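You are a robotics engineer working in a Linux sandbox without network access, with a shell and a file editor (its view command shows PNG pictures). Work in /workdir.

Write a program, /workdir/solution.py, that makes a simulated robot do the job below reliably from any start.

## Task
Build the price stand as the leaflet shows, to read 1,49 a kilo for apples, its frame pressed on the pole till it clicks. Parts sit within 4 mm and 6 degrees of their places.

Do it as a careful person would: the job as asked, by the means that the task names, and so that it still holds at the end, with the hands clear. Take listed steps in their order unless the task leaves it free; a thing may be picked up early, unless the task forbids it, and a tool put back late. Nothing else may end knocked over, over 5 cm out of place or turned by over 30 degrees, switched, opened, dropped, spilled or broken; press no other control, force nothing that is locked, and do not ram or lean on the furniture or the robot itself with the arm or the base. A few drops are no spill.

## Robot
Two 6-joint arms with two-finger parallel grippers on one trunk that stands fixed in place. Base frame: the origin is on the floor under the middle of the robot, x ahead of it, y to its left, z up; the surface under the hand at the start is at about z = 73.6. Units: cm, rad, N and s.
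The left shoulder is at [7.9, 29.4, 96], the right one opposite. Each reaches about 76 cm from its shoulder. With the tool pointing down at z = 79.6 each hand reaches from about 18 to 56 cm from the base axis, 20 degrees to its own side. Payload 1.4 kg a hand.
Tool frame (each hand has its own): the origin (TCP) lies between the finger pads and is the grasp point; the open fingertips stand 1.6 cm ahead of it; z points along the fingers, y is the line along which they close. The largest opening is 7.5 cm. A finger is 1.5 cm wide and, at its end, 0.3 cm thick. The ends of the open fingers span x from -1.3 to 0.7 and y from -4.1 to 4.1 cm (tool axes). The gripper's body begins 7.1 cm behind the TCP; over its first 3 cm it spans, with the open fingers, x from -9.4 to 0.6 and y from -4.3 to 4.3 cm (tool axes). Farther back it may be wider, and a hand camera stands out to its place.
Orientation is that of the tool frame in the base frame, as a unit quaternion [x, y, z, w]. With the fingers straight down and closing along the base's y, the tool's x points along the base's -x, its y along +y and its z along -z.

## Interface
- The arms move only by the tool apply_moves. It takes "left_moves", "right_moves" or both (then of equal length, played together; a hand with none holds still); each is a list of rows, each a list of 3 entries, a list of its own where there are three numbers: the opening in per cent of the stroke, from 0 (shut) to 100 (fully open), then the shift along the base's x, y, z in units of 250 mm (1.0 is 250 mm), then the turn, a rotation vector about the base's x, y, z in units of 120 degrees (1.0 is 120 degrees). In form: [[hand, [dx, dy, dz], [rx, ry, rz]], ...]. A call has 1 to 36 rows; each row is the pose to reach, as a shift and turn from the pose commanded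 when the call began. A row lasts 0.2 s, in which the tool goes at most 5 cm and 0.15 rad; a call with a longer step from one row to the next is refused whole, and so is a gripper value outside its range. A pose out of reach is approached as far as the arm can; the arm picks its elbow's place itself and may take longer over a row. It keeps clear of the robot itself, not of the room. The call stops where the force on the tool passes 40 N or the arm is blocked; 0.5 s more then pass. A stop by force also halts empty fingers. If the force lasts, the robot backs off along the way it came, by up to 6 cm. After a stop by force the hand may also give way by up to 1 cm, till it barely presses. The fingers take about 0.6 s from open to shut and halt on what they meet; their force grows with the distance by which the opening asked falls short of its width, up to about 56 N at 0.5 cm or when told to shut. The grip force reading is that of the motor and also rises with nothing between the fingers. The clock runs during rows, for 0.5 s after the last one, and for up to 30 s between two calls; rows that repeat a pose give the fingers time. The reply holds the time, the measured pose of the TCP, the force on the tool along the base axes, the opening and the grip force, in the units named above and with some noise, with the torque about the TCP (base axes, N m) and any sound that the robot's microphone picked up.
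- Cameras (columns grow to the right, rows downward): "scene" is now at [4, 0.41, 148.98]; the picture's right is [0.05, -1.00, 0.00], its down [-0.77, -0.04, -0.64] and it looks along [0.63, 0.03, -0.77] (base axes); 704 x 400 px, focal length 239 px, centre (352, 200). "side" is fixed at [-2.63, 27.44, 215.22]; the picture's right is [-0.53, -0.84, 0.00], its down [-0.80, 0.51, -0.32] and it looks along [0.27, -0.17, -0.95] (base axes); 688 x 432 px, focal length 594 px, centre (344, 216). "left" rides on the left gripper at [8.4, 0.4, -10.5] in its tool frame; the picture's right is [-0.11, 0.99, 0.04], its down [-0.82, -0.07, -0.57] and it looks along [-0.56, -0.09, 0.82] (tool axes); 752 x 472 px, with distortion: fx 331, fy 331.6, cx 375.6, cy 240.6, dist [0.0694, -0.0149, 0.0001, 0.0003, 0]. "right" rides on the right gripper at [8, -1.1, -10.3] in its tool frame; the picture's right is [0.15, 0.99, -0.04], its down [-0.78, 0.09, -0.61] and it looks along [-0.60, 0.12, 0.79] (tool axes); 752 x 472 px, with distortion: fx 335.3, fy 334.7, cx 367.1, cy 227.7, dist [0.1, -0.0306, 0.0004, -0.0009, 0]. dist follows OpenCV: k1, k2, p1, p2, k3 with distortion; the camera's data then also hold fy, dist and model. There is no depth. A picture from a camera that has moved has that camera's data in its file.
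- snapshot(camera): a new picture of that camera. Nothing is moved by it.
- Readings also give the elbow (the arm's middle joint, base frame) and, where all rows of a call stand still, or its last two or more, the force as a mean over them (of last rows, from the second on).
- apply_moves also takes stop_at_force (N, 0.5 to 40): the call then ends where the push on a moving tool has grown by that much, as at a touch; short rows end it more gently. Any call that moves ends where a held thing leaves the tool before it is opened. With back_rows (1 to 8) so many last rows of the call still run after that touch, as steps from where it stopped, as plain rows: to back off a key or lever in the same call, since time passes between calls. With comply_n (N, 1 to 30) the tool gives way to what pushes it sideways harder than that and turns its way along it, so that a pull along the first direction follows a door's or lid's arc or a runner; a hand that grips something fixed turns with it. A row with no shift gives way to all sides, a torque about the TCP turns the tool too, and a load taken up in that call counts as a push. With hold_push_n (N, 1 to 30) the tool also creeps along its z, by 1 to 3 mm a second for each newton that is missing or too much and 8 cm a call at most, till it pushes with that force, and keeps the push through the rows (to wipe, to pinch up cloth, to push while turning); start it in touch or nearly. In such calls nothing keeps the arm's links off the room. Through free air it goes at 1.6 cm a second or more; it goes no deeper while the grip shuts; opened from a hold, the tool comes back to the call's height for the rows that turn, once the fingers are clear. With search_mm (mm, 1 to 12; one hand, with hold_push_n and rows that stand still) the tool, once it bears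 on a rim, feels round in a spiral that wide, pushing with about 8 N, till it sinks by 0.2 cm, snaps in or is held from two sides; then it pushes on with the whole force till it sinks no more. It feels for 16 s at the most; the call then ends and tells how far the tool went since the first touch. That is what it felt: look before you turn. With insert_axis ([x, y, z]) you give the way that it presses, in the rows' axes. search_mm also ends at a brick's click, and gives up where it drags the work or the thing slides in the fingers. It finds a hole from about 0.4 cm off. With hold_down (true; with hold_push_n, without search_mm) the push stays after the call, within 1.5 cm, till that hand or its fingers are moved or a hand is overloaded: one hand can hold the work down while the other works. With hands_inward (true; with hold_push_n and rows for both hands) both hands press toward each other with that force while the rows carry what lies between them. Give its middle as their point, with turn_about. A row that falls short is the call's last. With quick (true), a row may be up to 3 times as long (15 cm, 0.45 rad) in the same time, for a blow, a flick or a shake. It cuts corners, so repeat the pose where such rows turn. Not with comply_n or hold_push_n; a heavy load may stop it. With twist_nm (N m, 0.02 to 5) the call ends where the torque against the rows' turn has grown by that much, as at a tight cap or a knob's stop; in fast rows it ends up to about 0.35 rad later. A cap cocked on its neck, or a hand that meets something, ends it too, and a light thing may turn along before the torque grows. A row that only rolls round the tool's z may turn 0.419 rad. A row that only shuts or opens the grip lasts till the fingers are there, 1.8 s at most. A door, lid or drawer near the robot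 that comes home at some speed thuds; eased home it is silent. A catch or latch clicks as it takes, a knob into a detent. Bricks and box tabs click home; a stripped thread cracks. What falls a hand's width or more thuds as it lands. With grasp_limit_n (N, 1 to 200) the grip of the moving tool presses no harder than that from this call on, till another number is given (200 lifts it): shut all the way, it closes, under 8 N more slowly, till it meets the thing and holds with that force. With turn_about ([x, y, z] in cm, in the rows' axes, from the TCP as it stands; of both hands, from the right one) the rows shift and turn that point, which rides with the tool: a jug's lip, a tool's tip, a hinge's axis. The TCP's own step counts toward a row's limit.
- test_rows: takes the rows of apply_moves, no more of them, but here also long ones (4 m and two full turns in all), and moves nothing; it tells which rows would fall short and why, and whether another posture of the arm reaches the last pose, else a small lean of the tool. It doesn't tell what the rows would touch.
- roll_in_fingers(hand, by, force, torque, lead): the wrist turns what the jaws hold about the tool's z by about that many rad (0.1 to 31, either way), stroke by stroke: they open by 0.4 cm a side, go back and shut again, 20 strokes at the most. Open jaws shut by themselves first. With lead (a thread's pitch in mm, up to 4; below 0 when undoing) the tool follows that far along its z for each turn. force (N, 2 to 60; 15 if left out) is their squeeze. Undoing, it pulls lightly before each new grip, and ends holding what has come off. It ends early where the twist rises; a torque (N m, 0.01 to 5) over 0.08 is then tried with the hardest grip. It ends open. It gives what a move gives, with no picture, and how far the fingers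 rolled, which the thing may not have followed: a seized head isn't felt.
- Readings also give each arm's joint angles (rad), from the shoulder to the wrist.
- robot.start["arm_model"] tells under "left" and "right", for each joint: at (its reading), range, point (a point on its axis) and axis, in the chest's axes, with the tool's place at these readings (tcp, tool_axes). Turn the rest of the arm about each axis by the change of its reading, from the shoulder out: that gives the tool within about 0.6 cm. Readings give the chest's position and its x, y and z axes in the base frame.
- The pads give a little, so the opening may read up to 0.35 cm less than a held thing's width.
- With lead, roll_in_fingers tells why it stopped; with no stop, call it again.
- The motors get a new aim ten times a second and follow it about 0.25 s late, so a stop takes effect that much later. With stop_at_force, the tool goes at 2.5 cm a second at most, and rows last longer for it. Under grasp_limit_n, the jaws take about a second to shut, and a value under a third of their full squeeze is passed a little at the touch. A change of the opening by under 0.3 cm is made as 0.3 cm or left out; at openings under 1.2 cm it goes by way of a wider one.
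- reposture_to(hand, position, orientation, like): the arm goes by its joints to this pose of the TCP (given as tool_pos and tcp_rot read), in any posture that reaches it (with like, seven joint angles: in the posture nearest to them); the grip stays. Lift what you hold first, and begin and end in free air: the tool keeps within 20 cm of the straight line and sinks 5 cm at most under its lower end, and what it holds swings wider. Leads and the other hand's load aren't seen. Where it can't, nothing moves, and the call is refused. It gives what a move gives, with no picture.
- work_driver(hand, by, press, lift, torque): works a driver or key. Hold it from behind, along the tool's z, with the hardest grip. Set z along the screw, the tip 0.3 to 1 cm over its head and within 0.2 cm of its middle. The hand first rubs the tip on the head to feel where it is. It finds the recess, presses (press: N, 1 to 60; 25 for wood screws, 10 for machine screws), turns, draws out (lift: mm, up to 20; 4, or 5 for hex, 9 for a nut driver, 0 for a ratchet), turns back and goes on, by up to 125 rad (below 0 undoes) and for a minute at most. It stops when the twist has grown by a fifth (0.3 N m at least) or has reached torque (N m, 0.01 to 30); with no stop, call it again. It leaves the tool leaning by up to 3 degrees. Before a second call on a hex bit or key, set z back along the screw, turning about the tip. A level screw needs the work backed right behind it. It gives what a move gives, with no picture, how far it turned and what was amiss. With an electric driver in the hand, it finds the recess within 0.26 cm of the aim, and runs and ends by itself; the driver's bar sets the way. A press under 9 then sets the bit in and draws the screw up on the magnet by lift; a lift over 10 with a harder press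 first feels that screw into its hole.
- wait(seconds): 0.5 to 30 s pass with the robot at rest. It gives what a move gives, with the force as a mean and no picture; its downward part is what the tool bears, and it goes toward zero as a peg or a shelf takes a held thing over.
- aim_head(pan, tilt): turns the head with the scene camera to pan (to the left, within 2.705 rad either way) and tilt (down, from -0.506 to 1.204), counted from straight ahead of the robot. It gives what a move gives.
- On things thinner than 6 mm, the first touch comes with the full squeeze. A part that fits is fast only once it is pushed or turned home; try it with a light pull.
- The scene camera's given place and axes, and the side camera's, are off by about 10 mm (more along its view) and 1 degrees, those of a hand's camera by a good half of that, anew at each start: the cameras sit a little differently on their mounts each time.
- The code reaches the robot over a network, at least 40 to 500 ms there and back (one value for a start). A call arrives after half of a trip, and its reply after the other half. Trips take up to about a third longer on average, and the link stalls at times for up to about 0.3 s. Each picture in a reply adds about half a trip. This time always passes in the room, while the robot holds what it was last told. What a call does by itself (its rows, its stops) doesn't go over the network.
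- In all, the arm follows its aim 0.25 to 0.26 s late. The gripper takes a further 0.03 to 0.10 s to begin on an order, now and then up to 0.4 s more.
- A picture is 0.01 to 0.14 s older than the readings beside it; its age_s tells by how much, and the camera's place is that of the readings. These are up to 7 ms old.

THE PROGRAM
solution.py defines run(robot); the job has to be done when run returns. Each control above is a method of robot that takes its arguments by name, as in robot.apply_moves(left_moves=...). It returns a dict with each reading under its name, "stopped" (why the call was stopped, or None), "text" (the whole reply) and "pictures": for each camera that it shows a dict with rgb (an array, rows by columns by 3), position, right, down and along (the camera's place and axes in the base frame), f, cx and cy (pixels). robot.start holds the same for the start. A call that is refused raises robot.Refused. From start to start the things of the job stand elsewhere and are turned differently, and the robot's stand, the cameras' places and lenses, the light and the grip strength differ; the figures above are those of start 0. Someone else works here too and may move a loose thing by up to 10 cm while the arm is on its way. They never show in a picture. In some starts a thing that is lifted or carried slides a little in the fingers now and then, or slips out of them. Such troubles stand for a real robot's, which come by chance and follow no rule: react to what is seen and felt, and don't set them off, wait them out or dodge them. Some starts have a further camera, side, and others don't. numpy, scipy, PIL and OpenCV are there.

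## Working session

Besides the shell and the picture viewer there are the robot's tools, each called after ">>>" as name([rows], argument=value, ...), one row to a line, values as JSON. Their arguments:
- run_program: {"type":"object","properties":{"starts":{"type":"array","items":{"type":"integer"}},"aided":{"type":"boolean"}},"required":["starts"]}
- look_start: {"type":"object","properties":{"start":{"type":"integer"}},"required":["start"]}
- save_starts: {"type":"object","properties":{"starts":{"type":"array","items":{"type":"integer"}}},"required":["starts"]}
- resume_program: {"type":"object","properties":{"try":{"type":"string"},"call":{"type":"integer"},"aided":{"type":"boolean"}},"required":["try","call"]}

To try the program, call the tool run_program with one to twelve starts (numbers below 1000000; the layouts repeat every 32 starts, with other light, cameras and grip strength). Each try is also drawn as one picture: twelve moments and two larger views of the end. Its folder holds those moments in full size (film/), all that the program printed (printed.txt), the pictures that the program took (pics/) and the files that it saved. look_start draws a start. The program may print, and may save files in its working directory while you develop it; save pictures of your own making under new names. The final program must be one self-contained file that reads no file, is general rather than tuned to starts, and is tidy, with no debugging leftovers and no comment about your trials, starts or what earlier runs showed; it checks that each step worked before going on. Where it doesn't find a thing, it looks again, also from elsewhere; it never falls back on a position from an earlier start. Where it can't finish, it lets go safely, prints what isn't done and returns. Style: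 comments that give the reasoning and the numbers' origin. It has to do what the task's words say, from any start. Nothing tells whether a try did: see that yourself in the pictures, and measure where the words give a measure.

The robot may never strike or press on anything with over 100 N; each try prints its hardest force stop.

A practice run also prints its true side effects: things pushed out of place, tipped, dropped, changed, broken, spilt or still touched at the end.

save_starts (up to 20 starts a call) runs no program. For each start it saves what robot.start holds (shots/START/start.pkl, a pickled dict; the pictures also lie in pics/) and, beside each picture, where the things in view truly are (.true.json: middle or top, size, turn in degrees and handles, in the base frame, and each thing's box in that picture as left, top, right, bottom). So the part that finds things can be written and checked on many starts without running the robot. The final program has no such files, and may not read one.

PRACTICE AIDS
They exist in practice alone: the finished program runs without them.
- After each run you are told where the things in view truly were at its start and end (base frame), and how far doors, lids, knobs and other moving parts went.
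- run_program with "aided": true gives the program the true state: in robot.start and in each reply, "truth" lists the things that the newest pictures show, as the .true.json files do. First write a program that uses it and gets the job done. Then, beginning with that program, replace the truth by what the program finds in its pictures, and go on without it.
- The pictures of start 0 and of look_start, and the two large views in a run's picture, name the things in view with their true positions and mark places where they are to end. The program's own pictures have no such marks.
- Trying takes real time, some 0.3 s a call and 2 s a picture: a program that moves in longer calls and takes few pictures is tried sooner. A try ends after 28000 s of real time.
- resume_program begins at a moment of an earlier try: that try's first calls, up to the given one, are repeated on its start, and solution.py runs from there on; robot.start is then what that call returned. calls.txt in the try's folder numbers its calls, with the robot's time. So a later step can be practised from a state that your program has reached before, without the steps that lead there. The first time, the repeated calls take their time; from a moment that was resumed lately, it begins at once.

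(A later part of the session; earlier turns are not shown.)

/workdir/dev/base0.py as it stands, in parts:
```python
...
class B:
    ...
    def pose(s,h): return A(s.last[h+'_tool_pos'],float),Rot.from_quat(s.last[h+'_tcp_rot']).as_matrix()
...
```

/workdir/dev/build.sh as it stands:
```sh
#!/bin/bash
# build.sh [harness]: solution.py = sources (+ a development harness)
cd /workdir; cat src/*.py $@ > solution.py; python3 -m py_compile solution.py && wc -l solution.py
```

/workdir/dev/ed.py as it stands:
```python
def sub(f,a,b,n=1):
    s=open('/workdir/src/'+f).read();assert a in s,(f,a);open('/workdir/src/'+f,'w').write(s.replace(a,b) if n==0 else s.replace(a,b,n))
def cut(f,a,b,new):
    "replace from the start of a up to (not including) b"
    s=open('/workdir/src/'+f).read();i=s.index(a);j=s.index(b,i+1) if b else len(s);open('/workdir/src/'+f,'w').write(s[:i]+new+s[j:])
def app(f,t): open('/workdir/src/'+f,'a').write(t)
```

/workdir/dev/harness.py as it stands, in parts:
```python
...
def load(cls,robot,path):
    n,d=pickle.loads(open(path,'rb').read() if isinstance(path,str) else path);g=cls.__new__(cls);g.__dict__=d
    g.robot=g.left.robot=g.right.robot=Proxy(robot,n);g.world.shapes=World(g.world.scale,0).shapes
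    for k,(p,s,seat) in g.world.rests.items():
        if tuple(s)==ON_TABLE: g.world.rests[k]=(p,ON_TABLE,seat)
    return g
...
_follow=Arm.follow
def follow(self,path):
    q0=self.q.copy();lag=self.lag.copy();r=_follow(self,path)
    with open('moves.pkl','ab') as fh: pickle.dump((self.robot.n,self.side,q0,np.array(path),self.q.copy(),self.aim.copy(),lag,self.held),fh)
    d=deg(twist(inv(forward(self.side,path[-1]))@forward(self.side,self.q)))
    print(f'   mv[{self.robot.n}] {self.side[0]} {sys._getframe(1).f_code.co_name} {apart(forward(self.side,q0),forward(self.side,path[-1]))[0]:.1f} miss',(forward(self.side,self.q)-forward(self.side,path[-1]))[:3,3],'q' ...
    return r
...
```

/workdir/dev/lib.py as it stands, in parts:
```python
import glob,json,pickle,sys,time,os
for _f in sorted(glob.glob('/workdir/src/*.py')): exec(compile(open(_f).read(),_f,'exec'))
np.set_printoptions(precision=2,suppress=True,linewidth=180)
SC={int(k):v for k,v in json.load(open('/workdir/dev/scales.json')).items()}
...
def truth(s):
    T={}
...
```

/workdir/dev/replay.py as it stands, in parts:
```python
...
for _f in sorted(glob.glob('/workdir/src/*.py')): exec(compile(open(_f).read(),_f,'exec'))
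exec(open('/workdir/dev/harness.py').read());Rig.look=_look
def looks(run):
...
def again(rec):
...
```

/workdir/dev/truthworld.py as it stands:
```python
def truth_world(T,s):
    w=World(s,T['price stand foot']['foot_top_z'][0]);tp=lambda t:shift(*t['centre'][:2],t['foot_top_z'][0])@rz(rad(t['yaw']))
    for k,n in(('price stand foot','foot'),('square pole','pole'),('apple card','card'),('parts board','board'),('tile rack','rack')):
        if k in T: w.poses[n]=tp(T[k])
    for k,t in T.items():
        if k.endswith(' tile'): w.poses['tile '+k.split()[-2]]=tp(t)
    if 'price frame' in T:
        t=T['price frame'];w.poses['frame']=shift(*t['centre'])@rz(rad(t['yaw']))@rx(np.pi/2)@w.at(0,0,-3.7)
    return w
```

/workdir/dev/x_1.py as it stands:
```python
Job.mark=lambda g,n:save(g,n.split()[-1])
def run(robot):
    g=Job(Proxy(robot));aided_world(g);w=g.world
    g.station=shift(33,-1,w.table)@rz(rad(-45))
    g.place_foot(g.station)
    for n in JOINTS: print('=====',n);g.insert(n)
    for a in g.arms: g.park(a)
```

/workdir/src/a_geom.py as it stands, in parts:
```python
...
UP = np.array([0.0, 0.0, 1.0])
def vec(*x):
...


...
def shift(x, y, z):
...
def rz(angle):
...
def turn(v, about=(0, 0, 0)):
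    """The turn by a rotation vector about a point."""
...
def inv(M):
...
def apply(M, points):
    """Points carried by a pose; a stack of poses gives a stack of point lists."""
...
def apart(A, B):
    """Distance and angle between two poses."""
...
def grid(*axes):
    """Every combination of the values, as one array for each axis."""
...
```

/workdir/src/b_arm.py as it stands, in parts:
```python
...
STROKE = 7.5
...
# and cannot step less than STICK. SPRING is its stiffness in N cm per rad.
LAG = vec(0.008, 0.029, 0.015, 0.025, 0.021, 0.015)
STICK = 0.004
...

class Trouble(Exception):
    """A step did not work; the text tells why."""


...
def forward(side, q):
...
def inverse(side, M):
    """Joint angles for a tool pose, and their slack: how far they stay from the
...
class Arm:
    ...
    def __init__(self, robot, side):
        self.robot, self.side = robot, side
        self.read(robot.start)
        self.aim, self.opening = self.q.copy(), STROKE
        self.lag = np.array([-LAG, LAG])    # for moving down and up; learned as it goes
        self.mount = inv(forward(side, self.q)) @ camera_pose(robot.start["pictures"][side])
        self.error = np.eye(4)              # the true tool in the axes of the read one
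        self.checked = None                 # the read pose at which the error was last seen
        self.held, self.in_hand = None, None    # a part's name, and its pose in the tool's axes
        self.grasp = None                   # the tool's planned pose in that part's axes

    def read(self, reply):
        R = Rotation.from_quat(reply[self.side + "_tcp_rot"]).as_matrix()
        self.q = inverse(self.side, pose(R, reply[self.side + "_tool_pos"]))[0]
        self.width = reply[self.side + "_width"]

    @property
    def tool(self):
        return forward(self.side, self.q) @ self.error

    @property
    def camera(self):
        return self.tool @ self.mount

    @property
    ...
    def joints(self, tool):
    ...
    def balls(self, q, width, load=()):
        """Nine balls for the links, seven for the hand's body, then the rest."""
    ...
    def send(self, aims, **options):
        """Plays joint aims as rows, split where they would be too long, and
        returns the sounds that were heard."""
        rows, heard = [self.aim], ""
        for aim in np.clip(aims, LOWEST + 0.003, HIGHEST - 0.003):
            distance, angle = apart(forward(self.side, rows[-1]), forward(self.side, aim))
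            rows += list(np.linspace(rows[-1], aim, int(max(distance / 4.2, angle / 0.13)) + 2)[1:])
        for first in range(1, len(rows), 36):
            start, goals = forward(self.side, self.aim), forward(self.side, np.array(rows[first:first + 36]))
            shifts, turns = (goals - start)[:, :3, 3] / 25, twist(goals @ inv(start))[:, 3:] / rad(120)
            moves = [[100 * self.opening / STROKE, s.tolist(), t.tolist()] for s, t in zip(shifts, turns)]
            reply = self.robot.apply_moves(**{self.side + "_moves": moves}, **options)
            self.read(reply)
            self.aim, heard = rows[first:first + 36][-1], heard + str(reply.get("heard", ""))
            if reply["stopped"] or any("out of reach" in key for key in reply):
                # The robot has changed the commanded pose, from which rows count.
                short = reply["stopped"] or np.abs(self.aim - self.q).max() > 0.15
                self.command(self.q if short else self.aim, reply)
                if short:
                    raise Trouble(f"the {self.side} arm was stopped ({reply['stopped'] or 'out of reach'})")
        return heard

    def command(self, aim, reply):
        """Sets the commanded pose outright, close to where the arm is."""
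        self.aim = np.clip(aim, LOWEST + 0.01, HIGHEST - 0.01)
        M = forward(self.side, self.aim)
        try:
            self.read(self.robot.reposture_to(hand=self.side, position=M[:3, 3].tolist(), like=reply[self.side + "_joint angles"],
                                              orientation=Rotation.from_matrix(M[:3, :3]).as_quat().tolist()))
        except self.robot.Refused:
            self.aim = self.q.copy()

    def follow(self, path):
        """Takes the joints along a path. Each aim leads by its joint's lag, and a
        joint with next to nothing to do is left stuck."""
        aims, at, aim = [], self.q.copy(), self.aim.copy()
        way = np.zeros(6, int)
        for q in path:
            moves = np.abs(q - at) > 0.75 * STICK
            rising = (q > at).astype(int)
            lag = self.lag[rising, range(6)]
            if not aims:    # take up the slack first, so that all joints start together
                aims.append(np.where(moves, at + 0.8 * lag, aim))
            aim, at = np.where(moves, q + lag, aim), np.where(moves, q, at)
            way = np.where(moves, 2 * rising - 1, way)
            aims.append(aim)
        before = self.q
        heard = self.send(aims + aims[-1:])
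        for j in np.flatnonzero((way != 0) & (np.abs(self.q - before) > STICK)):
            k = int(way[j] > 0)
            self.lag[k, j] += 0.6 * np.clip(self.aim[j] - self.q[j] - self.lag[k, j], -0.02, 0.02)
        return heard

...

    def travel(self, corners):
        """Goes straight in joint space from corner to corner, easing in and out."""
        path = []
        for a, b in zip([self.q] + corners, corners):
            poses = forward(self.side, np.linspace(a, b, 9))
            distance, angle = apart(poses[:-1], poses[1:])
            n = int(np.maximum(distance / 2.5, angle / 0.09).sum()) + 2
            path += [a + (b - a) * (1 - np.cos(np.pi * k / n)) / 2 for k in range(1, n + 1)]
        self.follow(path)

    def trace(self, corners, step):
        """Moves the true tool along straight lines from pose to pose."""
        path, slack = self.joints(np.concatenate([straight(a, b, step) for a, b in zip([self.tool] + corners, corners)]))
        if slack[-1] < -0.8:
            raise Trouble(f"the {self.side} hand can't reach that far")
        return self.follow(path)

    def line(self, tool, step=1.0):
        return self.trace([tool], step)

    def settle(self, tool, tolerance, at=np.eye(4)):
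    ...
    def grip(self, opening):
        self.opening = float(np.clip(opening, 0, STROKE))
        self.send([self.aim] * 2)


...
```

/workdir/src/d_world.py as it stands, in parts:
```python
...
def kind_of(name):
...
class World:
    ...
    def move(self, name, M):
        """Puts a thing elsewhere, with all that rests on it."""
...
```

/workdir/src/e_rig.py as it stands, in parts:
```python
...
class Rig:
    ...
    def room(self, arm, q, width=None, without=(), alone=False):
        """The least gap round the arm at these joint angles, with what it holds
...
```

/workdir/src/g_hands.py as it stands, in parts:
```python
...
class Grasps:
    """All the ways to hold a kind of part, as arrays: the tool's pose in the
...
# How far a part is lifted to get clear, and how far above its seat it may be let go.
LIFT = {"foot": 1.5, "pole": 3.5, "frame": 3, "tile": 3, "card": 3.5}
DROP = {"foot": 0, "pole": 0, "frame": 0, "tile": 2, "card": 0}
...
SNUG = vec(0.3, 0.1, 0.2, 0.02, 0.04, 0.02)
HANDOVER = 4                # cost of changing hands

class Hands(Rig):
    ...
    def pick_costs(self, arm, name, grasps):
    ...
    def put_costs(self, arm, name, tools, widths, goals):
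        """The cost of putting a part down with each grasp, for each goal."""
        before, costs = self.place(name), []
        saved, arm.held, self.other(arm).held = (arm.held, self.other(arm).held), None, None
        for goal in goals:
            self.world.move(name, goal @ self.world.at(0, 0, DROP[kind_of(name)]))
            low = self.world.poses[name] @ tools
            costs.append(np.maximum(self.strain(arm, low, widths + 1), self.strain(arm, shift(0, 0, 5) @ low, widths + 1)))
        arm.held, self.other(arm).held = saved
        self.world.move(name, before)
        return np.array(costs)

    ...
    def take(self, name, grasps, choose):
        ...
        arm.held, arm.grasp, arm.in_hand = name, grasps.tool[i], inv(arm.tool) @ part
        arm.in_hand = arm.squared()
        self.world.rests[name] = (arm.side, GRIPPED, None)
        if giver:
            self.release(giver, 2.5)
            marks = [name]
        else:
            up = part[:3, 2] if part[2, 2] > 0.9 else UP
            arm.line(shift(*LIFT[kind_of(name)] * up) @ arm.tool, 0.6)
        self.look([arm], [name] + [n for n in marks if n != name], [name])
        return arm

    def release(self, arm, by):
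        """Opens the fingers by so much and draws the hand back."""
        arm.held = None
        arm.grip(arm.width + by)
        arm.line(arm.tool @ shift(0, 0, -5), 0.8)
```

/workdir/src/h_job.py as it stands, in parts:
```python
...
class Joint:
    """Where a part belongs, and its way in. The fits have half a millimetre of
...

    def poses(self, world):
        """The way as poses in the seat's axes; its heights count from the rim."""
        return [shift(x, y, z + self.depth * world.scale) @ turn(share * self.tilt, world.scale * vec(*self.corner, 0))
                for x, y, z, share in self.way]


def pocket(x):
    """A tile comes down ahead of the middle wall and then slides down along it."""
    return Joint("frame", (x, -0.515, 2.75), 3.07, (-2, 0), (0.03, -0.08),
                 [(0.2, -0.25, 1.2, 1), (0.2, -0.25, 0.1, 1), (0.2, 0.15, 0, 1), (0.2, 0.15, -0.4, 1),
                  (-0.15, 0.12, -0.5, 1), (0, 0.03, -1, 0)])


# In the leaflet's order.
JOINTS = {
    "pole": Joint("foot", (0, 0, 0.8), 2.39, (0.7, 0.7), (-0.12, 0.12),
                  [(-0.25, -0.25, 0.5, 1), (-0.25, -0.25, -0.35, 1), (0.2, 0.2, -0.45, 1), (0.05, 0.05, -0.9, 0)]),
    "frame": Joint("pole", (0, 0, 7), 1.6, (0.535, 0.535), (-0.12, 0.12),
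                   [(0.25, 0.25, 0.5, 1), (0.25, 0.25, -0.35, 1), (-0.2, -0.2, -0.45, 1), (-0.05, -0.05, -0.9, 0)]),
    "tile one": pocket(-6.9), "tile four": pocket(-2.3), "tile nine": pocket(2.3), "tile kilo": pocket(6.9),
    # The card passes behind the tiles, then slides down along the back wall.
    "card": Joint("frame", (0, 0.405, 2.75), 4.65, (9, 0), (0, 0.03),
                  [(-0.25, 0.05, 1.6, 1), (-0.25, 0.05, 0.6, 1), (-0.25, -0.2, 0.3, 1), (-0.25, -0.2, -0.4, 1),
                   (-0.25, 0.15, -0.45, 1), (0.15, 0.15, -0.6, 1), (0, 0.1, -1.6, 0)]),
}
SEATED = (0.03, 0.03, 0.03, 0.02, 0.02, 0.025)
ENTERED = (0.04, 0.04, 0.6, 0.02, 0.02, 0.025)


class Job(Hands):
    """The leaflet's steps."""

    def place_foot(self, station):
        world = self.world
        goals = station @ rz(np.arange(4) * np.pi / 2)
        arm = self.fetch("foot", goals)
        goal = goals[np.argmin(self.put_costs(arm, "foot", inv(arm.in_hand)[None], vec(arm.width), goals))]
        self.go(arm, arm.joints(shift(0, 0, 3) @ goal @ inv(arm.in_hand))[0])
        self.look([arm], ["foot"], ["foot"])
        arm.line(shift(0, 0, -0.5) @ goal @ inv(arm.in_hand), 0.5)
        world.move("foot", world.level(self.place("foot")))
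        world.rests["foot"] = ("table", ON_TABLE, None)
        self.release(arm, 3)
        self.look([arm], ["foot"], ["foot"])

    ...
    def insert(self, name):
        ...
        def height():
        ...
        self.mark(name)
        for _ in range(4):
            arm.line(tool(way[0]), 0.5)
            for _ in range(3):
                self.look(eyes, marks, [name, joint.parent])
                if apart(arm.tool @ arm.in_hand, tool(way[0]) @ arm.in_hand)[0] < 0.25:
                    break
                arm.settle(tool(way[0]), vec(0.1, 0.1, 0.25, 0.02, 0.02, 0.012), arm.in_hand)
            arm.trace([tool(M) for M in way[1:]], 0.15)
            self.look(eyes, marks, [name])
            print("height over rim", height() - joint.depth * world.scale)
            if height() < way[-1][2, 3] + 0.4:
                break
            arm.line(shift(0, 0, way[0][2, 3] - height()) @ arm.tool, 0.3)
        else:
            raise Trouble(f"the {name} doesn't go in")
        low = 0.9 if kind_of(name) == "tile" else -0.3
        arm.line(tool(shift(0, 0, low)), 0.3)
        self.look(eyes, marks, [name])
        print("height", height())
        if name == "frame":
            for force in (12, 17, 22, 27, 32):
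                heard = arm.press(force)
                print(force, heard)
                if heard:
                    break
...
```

```bash
cd /workdir; cat > dev/an_joint.py <<'E'
exec(open('/workdir/dev/lib.py').read())
import matplotlib;matplotlib.use('Agg')
E
python3 -c "import matplotlib; print(matplotlib.__version__)"; python3 -c "import mujoco"; cat > dev/an_joint.py <<'E'
exec(open('/workdir/dev/lib.py').read())
from scipy.optimize import least_squares
for f in sorted(glob.glob('runs/025*/joint.pkl')):
    out,err,mount,foot=pickle.load(open(f,'rb'));print(f,out[0][2])
    P=np.transpose(grid([-4,0,4],[-4,0,4],[1.]))
    px=lambda M:(lambda p:p[:,:2]/p[:,2:])(apply(M,P))
    for j in range(6):
        rows=[o for o in out if o[0]==j];q0=rows[0][2];F=forward('right',q0)@err@mount@rows[0][3]
        T=[]
        for o in rows:
            def res(x):
                q=o[2].copy();q[j]=x[0];return (px(inv(forward('right',q)@err@mount)@F)-px(o[3])).ravel()
            r=least_squares(res,[o[2][j]]);T.append((o[1][j]-o[2][j],o[2][j]-q0[j],r.x[0]-q0[j],np.abs(np.delete(o[2]-q0,j)).max()))
        T=np.array(T)*1000
        for n,r in zip(('lead','read','true'),T.T): print(j,n,' '.join('%5.1f'%v for v in r))
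E
python3 dev/an_joint.py
```

```text
runs/025_start2/joint.pkl [ 0.66  0.74  1.29  1.11 -0.02  1.69]
0 lead   8.3   3.7   1.9  -0.4  -2.2  -6.8  -7.4  -8.5  -9.0  -8.0  -3.7  -1.4   0.7   1.4   6.2   6.3   6.7   6.8
0 read   0.0  -0.2  -1.6  -2.5  -3.9  -5.9 -10.3 -14.2 -18.7 -39.7 -39.2 -38.2 -37.2 -34.7 -32.9 -28.0 -23.4 -18.5
0 true   0.0  -0.0  -0.0   0.0   0.6   0.1  -4.3  -8.4 -12.5 -34.2 -34.1 -34.2 -34.2 -34.1 -32.9 -28.1 -23.3 -18.4
1 lead  24.8   7.4  -3.0 -12.8 -24.1 -35.6 -31.2 -37.5 -42.4 -38.6 -21.8 -11.1  -0.6  11.4  22.1  26.1  24.8  29.8
1 read   0.0   0.0  -1.2  -3.0  -3.3  -2.6 -12.0 -10.7 -10.8 -34.6 -34.0 -33.1 -32.0 -32.4 -32.3 -31.3 -25.0 -25.0
1 true   0.0   0.7  -0.5  -0.3  -0.2   1.2  -6.3  -6.5  -6.5 -29.8 -29.5 -30.4 -30.2 -31.6 -31.5 -30.8 -24.3 -24.2
2 lead  10.9   4.7  -1.9  -9.5 -12.5 -16.7 -18.3 -11.1 -14.8 -22.7 -13.7  -6.2   1.1   6.7  12.3  12.5  13.8   9.4
2 read   0.0  -2.8  -2.2  -0.7  -3.6  -7.4 -10.8 -23.1 -24.3 -36.4 -36.4 -37.9 -39.2 -38.8 -36.4 -31.6 -27.9 -18.5
2 true   0.0  -2.6  -2.1  -0.0  -2.2  -6.1  -9.9 -21.8 -22.7 -34.1 -34.1 -36.6 -38.2 -37.9 -35.7 -30.9 -27.5 -18.6
3 lead  22.7   8.3  -1.8  -8.6 -19.0 -18.1 -22.8 -11.8 -16.6 -19.8  -5.2   3.2  12.7  10.8  16.2  20.8  19.4  12.9
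3 read   0.0  -0.6  -0.5  -3.7  -3.3 -14.2 -14.5 -30.5 -30.7 -47.5 -47.1 -45.5 -45.0 -33.1 -28.5 -28.2 -21.8 -10.2
3 true   0.0   1.0   1.5   0.4   1.2  -9.5  -9.9 -25.7 -25.7 -42.3 -42.8 -42.0 -42.4 -31.5 -27.5 -27.2 -20.7  -9.8
4 lead  23.1  11.3   4.2  -3.4  -9.2 -17.3 -19.7 -21.0 -23.4 -16.6  -4.7   2.6   8.4  16.0  23.3  19.4  23.3  18.6
4 read   0.0  -0.8  -2.1  -2.9  -5.5  -6.6  -9.2 -12.9 -15.5 -42.3 -41.5 -40.5 -37.9 -37.0 -35.2 -26.2 -25.2 -15.5
4 true   0.0   0.7   0.2   0.4  -1.1  -2.0  -2.8  -6.3  -9.0 -36.3 -36.3 -36.5 -35.5 -35.3 -34.6 -25.1 -24.9 -15.3
5 lead  15.5   6.7   0.7  -3.6  -9.3 -10.0 -11.7  -8.6 -13.8 -10.3  -1.6   4.7  10.7  13.8  16.0  18.7  16.0  21.0
5 read   0.0  -0.2  -0.2  -1.9  -2.2  -9.5 -12.8 -20.9 -20.7 -44.2 -44.0 -44.2 -44.2 -41.4 -35.5 -33.2 -25.5 -25.5
5 true   0.0   8.8   9.0   0.6   4.9  -6.3  -7.0 -18.8 -17.9 -38.5 -34.5 -39.9 -39.9 -34.2 -26.9 -27.2 -20.8 -20.8
runs/025_start35/joint.pkl [ 0.58  1.31  0.33  1.54 -0.02  2.04]
0 lead   5.6   0.8  -0.1  -0.4  -2.9  -6.3  -6.5  -7.6  -5.4  -3.0  -0.4   1.3   3.1   5.1   7.7   6.3   9.2   9.4
0 read   0.0  -0.0  -2.3  -5.2  -5.9  -9.1 -13.9 -17.8 -25.0 -47.4 -45.2 -43.8 -42.3 -41.1 -37.1 -30.7 -28.6 -23.8
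0 true   0.0   0.9   0.9  -2.3  -6.4  -4.7 -12.4 -19.7 -25.7 -49.5 -41.4 -41.7 -41.9 -41.3 -37.4 -30.6 -28.6 -23.7
1 lead  53.2  15.7   8.9 -14.9 -26.0 -27.4 -33.9 -25.2 -29.1 -49.7   4.1  22.2  25.4  26.2  15.0  19.0  14.3  26.6
1 read   0.0  20.1  15.2  27.5  27.0  17.5  19.0   5.4   4.2   4.9 -31.6 -38.1 -29.6 -18.8   3.1   4.1  13.9   6.6
1 true   0.0  15.7  15.5  29.9  24.0  15.1  21.4   7.9   3.2   6.7 -34.2 -37.9 -28.2 -22.3  -1.0   5.8  12.6   6.5
2 lead -24.2  19.2   8.0  19.6   9.3   7.4 -25.8  -1.7   1.3 -23.6 -23.6 -55.1 -47.4 -19.5  -3.7 -26.5 -40.6 -21.4
2 read   0.0 -52.4 -47.2 -64.8 -60.5 -66.6 -38.4 -67.5 -75.5 -59.2 -59.2 -24.0 -25.8 -47.7 -55.5 -27.7  -8.6 -22.8
2 true   0.0 -49.4 -53.9 -71.6 -67.6 -71.9 -40.6 -74.6 -82.8 -61.9 -61.9 -21.7 -25.6 -48.2 -61.4 -35.0  -8.5 -27.0
3 lead  13.7  13.7  13.7   7.7 -23.7 -29.3 -27.8 -74.7 -43.0 -29.3  11.3  36.9  -8.8 -24.4  11.0  18.6  18.6  18.6
3 read   0.0   0.0   0.0   2.3  23.7  19.3  12.8  54.7  18.0 -15.7 -41.3 -56.9  -1.2  24.4  -1.0  -5.0  -5.0  -5.0
3 true   0.0  -0.0  -0.0   0.0  20.1  15.5   8.8  50.6  16.7 -13.7 -36.7 -50.3  -2.5  22.1   1.3  -2.9  -2.9  -2.9
4 lead  17.8   7.0   0.4  -6.5 -15.9 -22.4 -18.9 -22.6 -20.2 -21.4 -11.6  -2.8   2.3  11.1  17.9  20.4  18.8  17.5
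4 read   0.0  -1.8  -3.6  -5.1  -4.1  -6.8 -15.3 -16.6 -24.0 -42.8 -40.1 -40.4 -37.1 -37.5 -35.1 -32.7 -26.1 -19.8
4 true   0.0   0.2  -0.5   0.1   1.6  -1.5 -10.3 -10.6 -18.5 -36.2 -35.1 -37.1 -35.2 -36.4 -35.0 -32.1 -24.2 -17.1
5 lead   9.3   9.3   9.3   9.3   8.1   1.6  -4.2  -7.1 -13.0 -20.4 -12.1  -4.3   0.5   5.3  13.4  15.3  19.0  19.0
5 read   0.0   0.0   0.0   0.0   0.0  -1.5  -0.8  -2.8  -1.9 -14.6 -13.8 -15.6 -14.5 -13.2 -13.3 -10.3  -9.7  -9.7
5 true   0.0   0.0  -0.0  -0.1  -0.0  -2.4  -4.7   2.9   3.4  -9.4 -10.0  -8.6 -11.5 -15.0 -30.0 -19.2 -13.4 -13.4Traceback (most recent call last):
  File "<string>", line 1, in <module>
    import matplotlib; print(matplotlib.__version__)
    ^^^^^^^^^^^^^^^^^
ModuleNotFoundError: No module named 'matplotlib'
```

```bash
cd /workdir; python3 - <<'E'
exec(open('dev/ed.py').read())
cut('b_arm.py','LAG = vec(','class Trouble','''LAG = vec(0.0105, 0.031, 0.017, 0.024, 0.023, 0.017)
STICK = 0.004
SPRING = vec(8000, 8000, 8000, 1000, 1000, 1000)
# The readings are the motors'. By the cameras, a link trails its motor by FLEX of
# the motor's own lag, and by PLAY where gravity doesn't take the backlash up.
FLEX, PLAY = 0.07, vec(0.0025, 0, 0, 0.001, 0.0015, 0.0015)


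''')
sub('b_arm.py','''        self.read(robot.start)
        self.aim, self.opening = self.q.copy(), STROKE
''','''        self.aim, self.opening = self.motors(robot.start), STROKE
        self.read(robot.start)
''')
sub('b_arm.py','''        self.grasp = None                   # the tool's planned pose in that part's axes
''','''        self.grasp = None                   # the tool's planned pose in that part's axes
        self.load = 0                       # that part's weight, N
''')
cut('b_arm.py','    def read(self','    @property','''    def motors(self, reply):
        R = Rotation.from_quat(reply[self.side + "_tcp_rot"]).as_matrix()
        return inverse(self.side, pose(R, reply[self.side + "_tool_pos"]))[0]

    def read(self, reply):
        lead = self.aim - self.motors(reply)
        self.q = self.aim - (1 + FLEX) * lead - PLAY * np.clip(1.5 * lead / LAG, -1, 1)
        self.width = reply[self.side + "_width"]

''')
sub('b_arm.py','''            self.read(reply)
            self.aim, heard = rows[first:first + 36][-1], heard + str(reply.get("heard", ""))
''','''            self.aim, heard = rows[first:first + 36][-1], heard + str(reply.get("heard", ""))
            self.read(reply)
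''')
sub('b_arm.py','''                short = reply["stopped"] or np.abs(self.aim - self.q).max() > 0.15
                self.command(self.q if short else self.aim, reply)''','''                short = reply["stopped"] or np.abs(self.aim - self.q).max() > 0.2
                self.command(self.motors(reply) if short else self.aim, reply)''')
sub('b_arm.py','''            self.aim = self.q.copy()

    def follow''','''            self.aim = self.motors(reply)
            self.read(reply)

    def follow''')
cut('b_arm.py','    def follow(','    def travel(','''    def bend(self, q, force):
        """How far the aims must lead for the tool to push upward with that force."""
        levers = (forward(self.side, q + 1e-4 * np.eye(6)) - forward(self.side, q))[:, 2, 3] / 1e-4
        return force * levers / SPRING

    def follow(self, path, free=True):
        """Takes the joints along a path. Each aim leads by its joint's lag, and a
        joint with next to nothing to do is left stuck. A move through free air
        shows the lags anew."""
        aims, at, way = [], self.q.copy(), np.zeros(6, int)
        lead = np.clip(self.aim - at - self.bend(at, self.load), *(0.7 * self.lag + 0.3 * self.lag[::-1]))
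        for q in path:
            moves = np.abs(q - at) > 0.75 * STICK
            rising = (q > at).astype(int)
            lead = np.where(moves, self.lag[rising, range(6)], lead)
            if not aims:    # take up the slack first, so that all joints start together
                aims.append(at + 0.8 * lead + self.bend(at, self.load))
            at, way = np.where(moves, q, at), np.where(moves, 2 * rising - 1, way)
            aims.append(at + lead + self.bend(q, self.load))
        before = self.q
        heard = self.send(aims + aims[-1:])
        if free and not self.load:
            for j in np.flatnonzero(way * (self.q - before) > STICK):
                self.lag[int(way[j] > 0), j] += 0.5 * np.clip(at[j] - self.q[j], -0.015, 0.015)
        return heard

    def press(self, force):
        """Pushes straight down with that force and lets up again."""
        bend, eased = self.bend(self.q, -force), self.lag.mean(0)
        lead = np.where(np.abs(bend) > STICK, self.lag[(bend > 0).astype(int), range(6)], eased)
        return self.send([self.q + lead + share * bend for share in (0, 0.25, 0.5, 0.75, 1, 1, 1, 1, 0.5)]
                         + [self.q + eased] * 2)

''')
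sub('b_arm.py','def trace(self, corners, step):','def trace(self, corners, step, free=False):')
sub('b_arm.py','return self.follow(path)\n','return self.follow(path, free)\n')
sub('b_arm.py','''    def line(self, tool, step=1.0):
        return self.trace([tool], step)''','''    def line(self, tool, step=1.0):
        """A straight move through free air."""
        self.trace([tool], step, free=True)''')
sub('b_arm.py','''        self.send([self.aim] * 2)''','''        self.follow([self.q])''')
sub('g_hands.py','''            arm.line(shift(*LIFT[kind_of(name)] * up) @ arm.tool, 0.6)''','''            arm.load = WEIGHT.get(name, 0)
            arm.trace([shift(*LIFT[kind_of(name)] * up) @ arm.tool], 0.6)''')
sub('g_hands.py','''HANDOVER = 4 ''','''WEIGHT = {"foot": 10.5}     # N, as the arms feel it; the other parts weigh next to nothing
HANDOVER = 4 ''')
sub('g_hands.py','''        arm.held = None
        arm.grip(arm.width + by)''','''        arm.held, arm.load = None, 0
        arm.grip(arm.width + by)''')
sub('g_hands.py','LIFT = {"foot": 1.5,','LIFT = {"foot": 2.5,')
sub('h_job.py','''        arm.line(shift(0, 0, -0.5) @ goal @ inv(arm.in_hand), 0.5)''','''        arm.trace([shift(0, 0, -1) @ goal @ inv(arm.in_hand)], 0.5)''')
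cut('h_job.py','    def poses(self, world):','SEATED =','''    def poses(self, world):
        """The way as poses in the seat's axes; its heights count from the rim."""
        corner = world.scale * vec(*self.corner, 0)
        return [shift(x, y, z + self.depth * world.scale) @ turn(share * self.tilt + yaw * UP, corner)
                for x, y, z, share, yaw in self.way]


def pocket(x):
    """A tile comes down ahead of the middle wall and then slides down along it."""
    return Joint("frame", (x, -0.515, 2.75), 3.07, (-2, 0), (0.04, -0.15),
                 [(0.6, -0.35, 1.3, 1, -0.04), (0.6, -0.35, 0.3, 1, -0.04), (0.6, 0.6, 0.2, 1, -0.04),
                  (0.6, 0.6, -0.5, 1, -0.04), (-0.7, 0.6, -0.6, 1, -0.04), (-0.7, 0.6, -0.6, 0.8, 0.04),
                  (-0.4, 0.4, -1.1, 0, 0.02), (0, 0.1, -1.3, 0, 0)])


def square(sign):
    return [(sign * x, sign * x, z, share, 0) for x, z, share in
            ((-0.4, 0.6, 1), (-0.4, -0.45, 1), (0.7, -0.55, 1), (0.4, -0.9, 0), (0, -1.1, 0))]


# In the leaflet's order.
JOINTS = {
    "pole": Joint("foot", (0, 0, 0.8), 2.39, (0.7, 0.7), (-0.18, 0.18), square(1)),
    "frame": Joint("pole", (0, 0, 7), 1.6, (0.535, 0.535), (0.18, -0.18), square(-1)),
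    "tile one": pocket(-6.9), "tile four": pocket(-2.3), "tile nine": pocket(2.3), "tile kilo": pocket(6.9),
    # The card passes behind the tiles, then slides down along the back wall.
    "card": Joint("frame", (0, 0.405, 2.75), 4.65, (9, 0), (0, 0.06),
                  [(-0.6, 0.2, 1.7, 1, 0), (-0.6, 0.2, 0.6, 1, 0), (-0.6, -0.7, 0.5, 1, 0), (-0.6, -0.7, -0.4, 1, 0),
                   (-0.6, 0.6, -0.45, 1, 0), (-0.6, 0.6, -1, 1, 0), (0.7, 0.5, -1.1, 1, 0), (0.5, 0.3, -1.6, 0, 0), (0, 0, -2, 0, 0)]),
}
''')
sub('h_job.py','''            arm.line(shift(0, 0, way[0][2, 3] - height()) @ arm.tool, 0.3)''','''            arm.trace([shift(0, 0, way[0][2, 3] + 1 - height()) @ arm.tool], 0.4)''')
sub('h_job.py','''arm.line(tool(shift(0, 0, low)), 0.3)''','''arm.trace([tool(shift(0, 0, low))], 0.3)''')
sub('h_job.py','way[1:]], 0.15)','way[1:]], 0.2)')
sub('h_job.py','if height() < way[-1][2, 3] + 0.4:','if height() < way[-1][2, 3] + 0.6:')
E
sed -n '/^class Joint/,/^def pocket/p' src/h_job.py
```

```text
class Joint:
    """Where a part belongs, and its way in. The fits have half a millimetre of
    play, less than the arms can hit. So the part comes tilted and off to one
    side, dips one corner into the opening, is drawn sideways till that corner
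    meets the wall, and is only then set upright."""

    def __init__(self, parent, seat, depth, corner, tilt, way):
        self.parent, self.seat, self.depth = parent, seat, depth
        self.corner, self.tilt, self.way = corner, vec(*tilt, 0), way

    def poses(self, world):
        """The way as poses in the seat's axes; its heights count from the rim."""
        corner = world.scale * vec(*self.corner, 0)
        return [shift(x, y, z + self.depth * world.scale) @ turn(share * self.tilt + yaw * UP, corner)
                for x, y, z, share, yaw in self.way]


def pocket(x):
```

```bash
cd /workdir; sed -i 's/(0.535, 0.535), (0.18, -0.18)/(0.535, 0.535), (-0.18, 0.18)/' src/h_job.py
python3 - <<'E'
s=open('/workdir/dev/harness.py').read()
s=s.replace("def follow(self,path):\n    q0=self.q.copy();lag=self.lag.copy();r=_follow(self,path)","def follow(self,path,*a):\n    q0=self.q.copy();lag=self.lag.copy();r=_follow(self,path,*a)")
s+='''def states(run):
    fh=open(glob.glob(f'/workdir/runs/{run}*')[0]+'/looks.pkl','rb');out={}
    while True:
        try: r=pickle.load(fh)
        except EOFError: return out
        out[r[0]]=r
class Nobody:
    Refused=Exception;start={}
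def offline(run,n=None):
    S=states(run);g=load(Job,Nobody(),S[max(k for k in S if n is None or k<=n)][1])
    for a in g.arms: a.__dict__.setdefault('load',0)
    return g
'''
open('/workdir/dev/harness.py','w').write(s)
E
cat > /tmp/t.py <<'E'
exec(open('/workdir/dev/replay.py').read())
g=offline('024_start2');w=g.world;name='frame'
G=Grasps(w,name);seats=w.at(0,0,7)@rz(np.arange(4)*np.pi/2);goals=w.poses['pole']@seats;goals=goals[[np.argmin(apart(goals,g.station)[1])]]
for arm in g.arms:
    print(arm.side,'put',g.put_costs(arm,name,G.tool,G.width,goals).min(0)[:10],'pick',np.sort(g.pick_costs(arm,name,G))[:8])
print(w.poses['frame'])
E
python3 /tmp/t.py; cat dev/truthworld.py
```

```text
left put [inf inf inf inf inf inf inf inf inf inf] pick [1.78 1.79 1.8  1.81 1.85 1.86 2.69 2.78]
right put [inf inf inf inf inf inf inf inf inf inf] pick [inf inf inf inf inf inf inf inf]
[[ 0.97 -0.    0.26 36.54]
 [ 0.26  0.   -0.97 37.2 ]
 [ 0.    1.    0.   75.1 ]
 [ 0.    0.    0.    1.  ]]
def truth_world(T,s):
    w=World(s,T['price stand foot']['foot_top_z'][0]);tp=lambda t:shift(*t['centre'][:2],t['foot_top_z'][0])@rz(rad(t['yaw']))
    for k,n in(('price stand foot','foot'),('square pole','pole'),('apple card','card'),('parts board','board'),('tile rack','rack')):
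        if k in T: w.poses[n]=tp(T[k])
    for k,t in T.items():
        if k.endswith(' tile'): w.poses['tile '+k.split()[-2]]=tp(t)
    if 'price frame' in T:
        t=T['price frame'];w.poses['frame']=shift(*t['centre'])@rz(rad(t['yaw']))@rx(np.pi/2)@w.at(0,0,-3.7)
    return w
```

```bash
cd /workdir; cat >> /tmp/t.py <<'E'
print(goals,w.scale)
w.move(name,goals[0])
for arm in g.arms:
    q,sl=arm.joints(goals[0]@G.tool[:10]);print(sl,g.room(arm,q,G.width[:10]+1,alone=True))
    for n in w.poses: print(n,w.room(arm.balls(q[2],3),only=[n]))
E
python3 /tmp/t.py | tail -36
```

```text
left put [inf inf inf inf inf inf inf inf inf inf] pick [1.78 1.79 1.8  1.81 1.85 1.86 2.69 2.78]
right put [inf inf inf inf inf inf inf inf inf inf] pick [inf inf inf inf inf inf inf inf]
[[ 0.97 -0.    0.26 36.54]
 [ 0.26  0.   -0.97 37.2 ]
 [ 0.    1.    0.   75.1 ]
 [ 0.    0.    0.    1.  ]]
[[[ 0.72  0.69  0.   32.49]
  [-0.69  0.72 -0.    0.83]
  [-0.    0.    1.   81.05]
  [ 0.    0.    0.    1.  ]]] 1.0074074074074073
[ 15.87  11.83   7.99   3.72  -2.84 -20.87 -20.68 -20.5  -20.36 -20.28] [0.1 0.1 0.1 0.1 0.1 0.1 0.1 0.1 0.1 0.1]
foot 8.35613543914877
pole 2.319263607703515
card 9.0
board 9.0
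rack 9.0
tile one 9.0
tile four 9.0
tile nine 9.0
tile kilo 9.0
tile seven 9.0
tile six 9.0
frame 0.08140740740741592
[ 8.86 10.31 11.02 11.05 10.77  9.01  9.55  9.36  8.84  7.98] [0.1 0.1 0.1 0.1 0.1 0.1 0.1 0.1 0.1 0.1]
foot 8.356135439148744
pole 2.3192636077035282
card 9.0
board 9.0
rack 9.0
tile one 9.0
tile four 9.0
tile nine 9.0
tile kilo 9.0
tile seven 9.0
tile six 9.0
frame 0.0814074074075225
```

```bash
cd /workdir; sed -i 's/widths + 1)/widths + 1.4)/g' src/g_hands.py; dev/build.sh dev/harness.py dev/x_1.py
```

```text
1504 solution.py
```

>>> run_program(starts=[0,2], aided=true)

```text
start 0: the program crashed; ended at 423 s after 275 calls; force stops 0; side effects: price nine is still touched; picture: runs/026_start0/film.png
truly, at the start (base frame, cm): price stand foot middle [42.3, 10.0, 75.1], turned -28.0 degrees; square pole middle [40.8, 26.0, 78.7], turned -90.0 degrees; figure one tile middle [43.0, -27.5, 77.4], turned -76.0 degrees; figure four tile middle [50.2, -25.8, 77.4], turned -76.0 degrees; figure nine tile middle [39.7, -14.1, 77.4], turned -76.0 degrees; kilo tile middle [48.1, -11.6, 77.4], turned -85.0 degrees; apple card middle [44.3, 40.0, 80.6], turned -87.0 degrees; price frame middle [35.9, 45.5, 75.6], turned -48.0 degrees; parts board middle [40.2, 36.9, 75.2], turned -87.0 degrees; leaflet middle [66.5, 15.3, 86.9], turned -84.0 degrees; figure seven tile middle [41.3, -20.8, 77.4], turned -76.0 degrees; tile rack middle [45.0, -19.9, 74.9], turned -76.0 degrees; figure six tile middle [48.6, -19.0, 77.4], turned -76.0 degrees
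truly, at the end (base frame, cm): price stand foot middle [32.8, -1.2, 75.1], turned -134.0 degrees; square pole middle [32.8, -1.1, 78.5], turned 46.0 degrees; figure one tile middle [27.6, 3.4, 86.5], turned -44.0 degrees; figure four tile middle [30.8, 0.3, 86.6], turned -44.0 degrees; figure nine tile middle [34.6, -2.8, 92.3], turned -46.0 degrees; kilo tile middle [48.1, -11.5, 77.4], turned -85.0 degrees; apple card middle [44.4, 40.1, 80.6], turned -86.0 degrees; price frame middle [32.8, -0.9, 84.7], turned -44.0 degrees; figure seven tile middle [41.4, -20.8, 77.4], turned -76.0 degrees; figure six tile middle [48.6, -19.0, 77.4], turned -76.0 degrees; tile rack middle [45.0, -19.9, 74.9], turned -76.0 degrees; leaflet middle [66.5, 15.3, 86.9], turned -84.0 degrees; parts board middle [40.2, 36.9, 75.2], turned -86.0 degrees
2, 0.2] 2.9s foot:0.98/0.00 pole:0.00/0.20 frame:0.86/0.85 one:0.00/0.83 four:0.00/0.81 nine:0.73/0.57 dr[-0.02 -0.03 -0.02  0.15  0.03 -0.23] dl[-0.01 -0.    0.    0.04  0.08 -0.03] d_tile nine[-0.04  0.05  0.27  0.3  -0.87  0.36]
height over rim 0.5621199706124198
   mv[258] r trace 2.0 miss [0.05 0.19 0.09] q [ -2   6 -13   9 -11 -18] F [0.4, 0.1, -1.9]
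   mv[259] r trace 1.3 miss [-0.01  0.05 -0.04] q [ 2  3 -3  1  2  3] F [4.2, 1.9, 0.7]
 look[261] r+l doubt[0.38, 0.2] 2.7s foot:0.98/0.00 pole:0.00/0.23 frame:0.85/0.85 one:0.00/0.86 four:0.32/0.86 nine:0.81/0.63 dr[ 0.02  0.04 -0.01 -0.01  0.04  0.13] dl[ 0.    0.   -0.01  0.    0.   -0.05] d_tile nine[ 0.05 -0.04 -0.26 -0.2   0.44 -0.4 ] d_frame[-0.03 -0.01  0.    0.49 -0.27  0.08]
   mv[262] r settle 0.3 miss [ 0.13  0.09 -0.06] q [ 1  6 -6 -1  5  5] F [3.1, 3.3, 0.4]
   mv[263] r settle 0.1 miss [-0.12 -0.12 -0.02] q [ 0 -1  2  5 -1 -5] F [2.2, 0.9, -1.0]
   mv[264] r settle 0.2 miss [0.07 0.03 0.03] q [-1  0 -1 -2 -1  4] F [2.0, 1.1, -0.3]
   mv[265] r settle 0.2 miss [-0.    0.05  0.02] q [ 3 -4  5 -6  5  0] F [0.7, 1.0, -0.6]
   mv[266] r settle 0.0 miss [-0.03  0.01  0.  ] q [ 1  2 -3  3  0  5] F [1.5, -0.5, 0.6]
 look[268] r+l doubt[0.24, 0.2] 2.8s foot:0.97/0.00 pole:0.00/0.22 frame:0.83/0.84 one:0.00/0.86 four:0.52/0.87 nine:0.78/0.65 dr[ 0.02  0.01  0.03 -0.04 -0.06  0.05] dl[ 0.   -0.01 -0.01 -0.01  0.    0.  ] d_tile nine[-0.01 -0.02 -0.09 -0.04 -0.28 -0.08] d_frame[-0.01  0.01  0.   -0.01 -0.02 -0.  ]
   mv[272] r trace 2.9 miss [ 0.13 -0.49  1.55] q [ -1 -49  10  -2  24  51] F [-0.6, -1.2, -0.3]
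 look[274] r+l doubt[0.43, 0.2] 2.9s foot:0.98/0.00 pole:0.00/0.24 frame:0.83/0.84 one:0.00/0.84 four:0.00/0.83 nine:0.73/0.62 dr[ 0.   -0.06 -0.04  0.15 -0.17 -0.29] dl[-0.   -0.    0.01  0.05  0.01  0.01] d_tile nine[-0.02  0.06  0.06 -0.03  0.66  0.57]
height over rim 0.31387088114873585
   mv[275] r trace 2.3 miss [0.14 0.19 0.11] q [ -2   4 -10   3  -8 -14] F [-0.4, 0.7, -0.7]
Traceback (most recent call last):
  File "solution.py", line 1503, in run
    for n in JOINTS: print('=====',n);g.insert(n)
                                      ~~~~~~~~^^^
  File "solution.py", line 1395, in insert
    raise Trouble(f"the {name} doesn't go in")
sol.Trouble: the tile nine doesn't go in

start 2: the program crashed; ended at 399 s after 222 calls; force stops 0; side effects: price kilo is still touched; picture: runs/026_start2/film.png
truly, at the start (base frame, cm): price stand foot middle [39.6, 0.3, 74.8], turned 159.0 degrees; square pole middle [46.9, 14.8, 78.5], turned 0.0 degrees; figure one tile middle [50.6, -28.0, 77.1], turned -54.0 degrees; figure four tile middle [57.1, -23.2, 77.1], turned -54.0 degrees; figure nine tile middle [42.1, -16.2, 77.1], turned -54.0 degrees; kilo tile middle [48.6, -11.5, 77.1], turned -54.0 degrees; apple card middle [49.5, 29.5, 80.5], turned -85.0 degrees; price frame middle [37.5, 33.6, 75.1], turned 15.0 degrees; figure seven tile middle [46.3, -22.1, 77.1], turned -54.0 degrees; figure six tile middle [52.9, -17.4, 77.1], turned -54.0 degrees; tile rack middle [49.5, -19.8, 74.6], turned -54.0 degrees; parts board middle [45.9, 26.1, 74.9], turned -85.0 degrees
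truly, at the end (base frame, cm): price stand foot middle [33.0, -0.8, 74.8], turned 45.0 degrees; square pole middle [32.9, -0.7, 78.3], turned -45.0 degrees; figure one tile middle [27.4, 3.9, 86.6], turned -44.0 degrees; figure four tile middle [30.7, 0.7, 86.7], turned -44.0 degrees; figure nine tile middle [34.0, -2.6, 86.8], turned -44.0 degrees; kilo tile middle [48.2, -11.8, 78.5], turned -54.0 degrees; apple card middle [49.5, 29.5, 80.5], turned -85.0 degrees; price frame middle [32.8, -0.6, 84.8], turned -44.0 degrees; figure six tile middle [52.3, -17.7, 77.1], turned -53.0 degrees; tile rack middle [49.2, -20.0, 74.6], turned -54.0 degrees; figure seven tile middle [45.9, -22.5, 77.1], turned -53.0 degrees; parts board middle [45.9, 26.1, 74.9], turned -85.0 degrees; leaflet middle [73.7, 16.5, 86.4], turned -103.0 degrees
0.36/0.69 four:0.98/0.50 nine:0.90/0.82 dr[ 0.08  0.02 -0.13 -0.43 -0.06 -0.09] dl[-0.01  0.01  0.01 -0.04  0.02  0.01] d_tile nine[ 0.03  0.01 -0.07 -0.6   0.08  0.19]
height -0.06356564882500493
===== tile kilo
   mv[208] r travel 18.8 miss [ 0.25  0.06 -0.93] q [ -4  31 -18  -3  -8   6] F [-4.7, -1.8, 0.5]
 look[209] r doubt[1.0] 2.0s rack:0.71 kilo:0.83 seven:0.73 six:0.84 dr[ 0.06  0.   -0.11  0.05  0.33 -0.15] d_tile kilo[ 0.21 -0.01  0.    0.15  0.78 -1.05]
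   mv[210] r trace 1.7 miss [ 0.27  0.03 -0.04] q [ -1  10 -17   6   1   8] F [2.7, 2.2, 1.4]
 look[211] r doubt[0.3] 1.5s rack:0.73 kilo:0.79 seven:0.75 six:0.77 dr[-0.01 -0.01  0.03 -0.07  0.19  0.04] d_tile kilo[-0.11 -0.02 -0.   -0.12 -0.33  0.06]
   mv[212] r settle 0.3 miss [-0.19  0.05  0.01] q [-1  1 -1  7 -8  0] F [-1.4, 0.4, 0.5]
   mv[213] r trace 3.5 miss [ 0.01 -0.09 -1.08] q [ -4  39 -26  10  -6   7] F [0.7, 0.6, 1.0]
 look[214] r doubt[0.41] 1.6s rack:0.71 kilo:0.83 seven:0.82 six:0.76 dr[-0.03 -0.01  0.01  0.   -0.13  0.  ] d_tile kilo[-0.16  0.02 -0.   -0.16 -0.49 -0.37]
   mv[215] r settle 1.1 miss [-0.09  0.08 -1.22] q [  2  35 -15  -3  -2   2] F [4.1, 1.8, -0.5]
   mv[216] r settle 1.2 miss [-0.49 -0.18 -1.55] q [ 1 37 -4  1  3  1] F [3.7, 0.7, -0.5]
   mv[217] r settle 1.6 miss [-0.6  -0.02 -1.5 ] q [ 3 34  1 -2 -1  5] F [1.1, 0.2, -0.7]
   mv[218] r settle 1.6 miss [-0.58 -0.27 -1.51] q [-2 34  1  1  0  1] F [-0.4, -0.3, -0.9]
   mv[219] r settle 1.7 miss [-0.53 -0.15 -1.5 ] q [-1 34  1 -3 -3 -2] F [2.2, 0.9, -0.5]
   mv[220] r grip 0.0 miss [0.08 0.11 0.01] q [ 1  1 -2 -2 -2  1] F [-2.1, -1.3, 0.0]
   mv[221] r trace 3.0 miss [ 0.02 -0.04 -1.61] q [ -1  42 -12 -13  -1  -2] F [-0.1, 0.0, -2.6]
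 look[222] r doubt[0.28] 1.6s kilo:0.92 rack:0.78 seven:0.81 six:0.12 dr[ 0.02  0.06 -0.05 -0.17 -0.16 -0.04] d_tile kilo[ 0.05  0.06  0.05  0.04 -0.44  0.1 ]
Traceback (most recent call last):
  File "solution.py", line 1503, in run
    for n in JOINTS: print('=====',n);g.insert(n)
                                      ~~~~~~~~^^^
  File "solution.py", line 1366, in insert
    arm = self.fetch(name, world.poses[joint.parent] @ seats)
  File "solution.py", line 1238, in fetch
    raise Trouble(f"the {name} can't change hands")
sol.Trouble: the tile kilo can't change hands
```

```bash
cd /workdir; for d in runs/026*; do echo $d; grep -E "^(==|height|[0-9])|heard|stopped" $d/printed.txt | grep -v checkpoint| sed -E 's/([0-9]\.[0-9]{2})[0-9]+/\1/; s/height over rim/rim/' | tr '\n' ' '; echo; done
```

```text
runs/026_start0
===== pole rim -1.18 height 0.72 height -0.01 ===== frame rim -1.05 height 0.13 12     [128] apply_moves: stopped=None ['heard: snap'] 17 snap height 0.00 height 0.00 ===== tile one rim -1.35 height 0.76 height 0.06 ===== tile four rim -1.52 height 0.86 height 0.02 ===== tile nine rim 0.04 rim 0.12 rim 0.56 rim 0.31 
runs/026_start2
===== pole rim -1.25 height -0.06 height 0.04 ===== frame rim -1.26 height 0.10 12     [103] apply_moves: stopped=None ['heard: snap'] 17 snap height -0.01 height -0.03 ===== tile one rim -1.27 height 0.60 height 0.07 ===== tile four rim -1.34 height 0.64 height 0.05 ===== tile nine rim -1.20 height 1.21 height -0.06 ===== tile kilo 
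```

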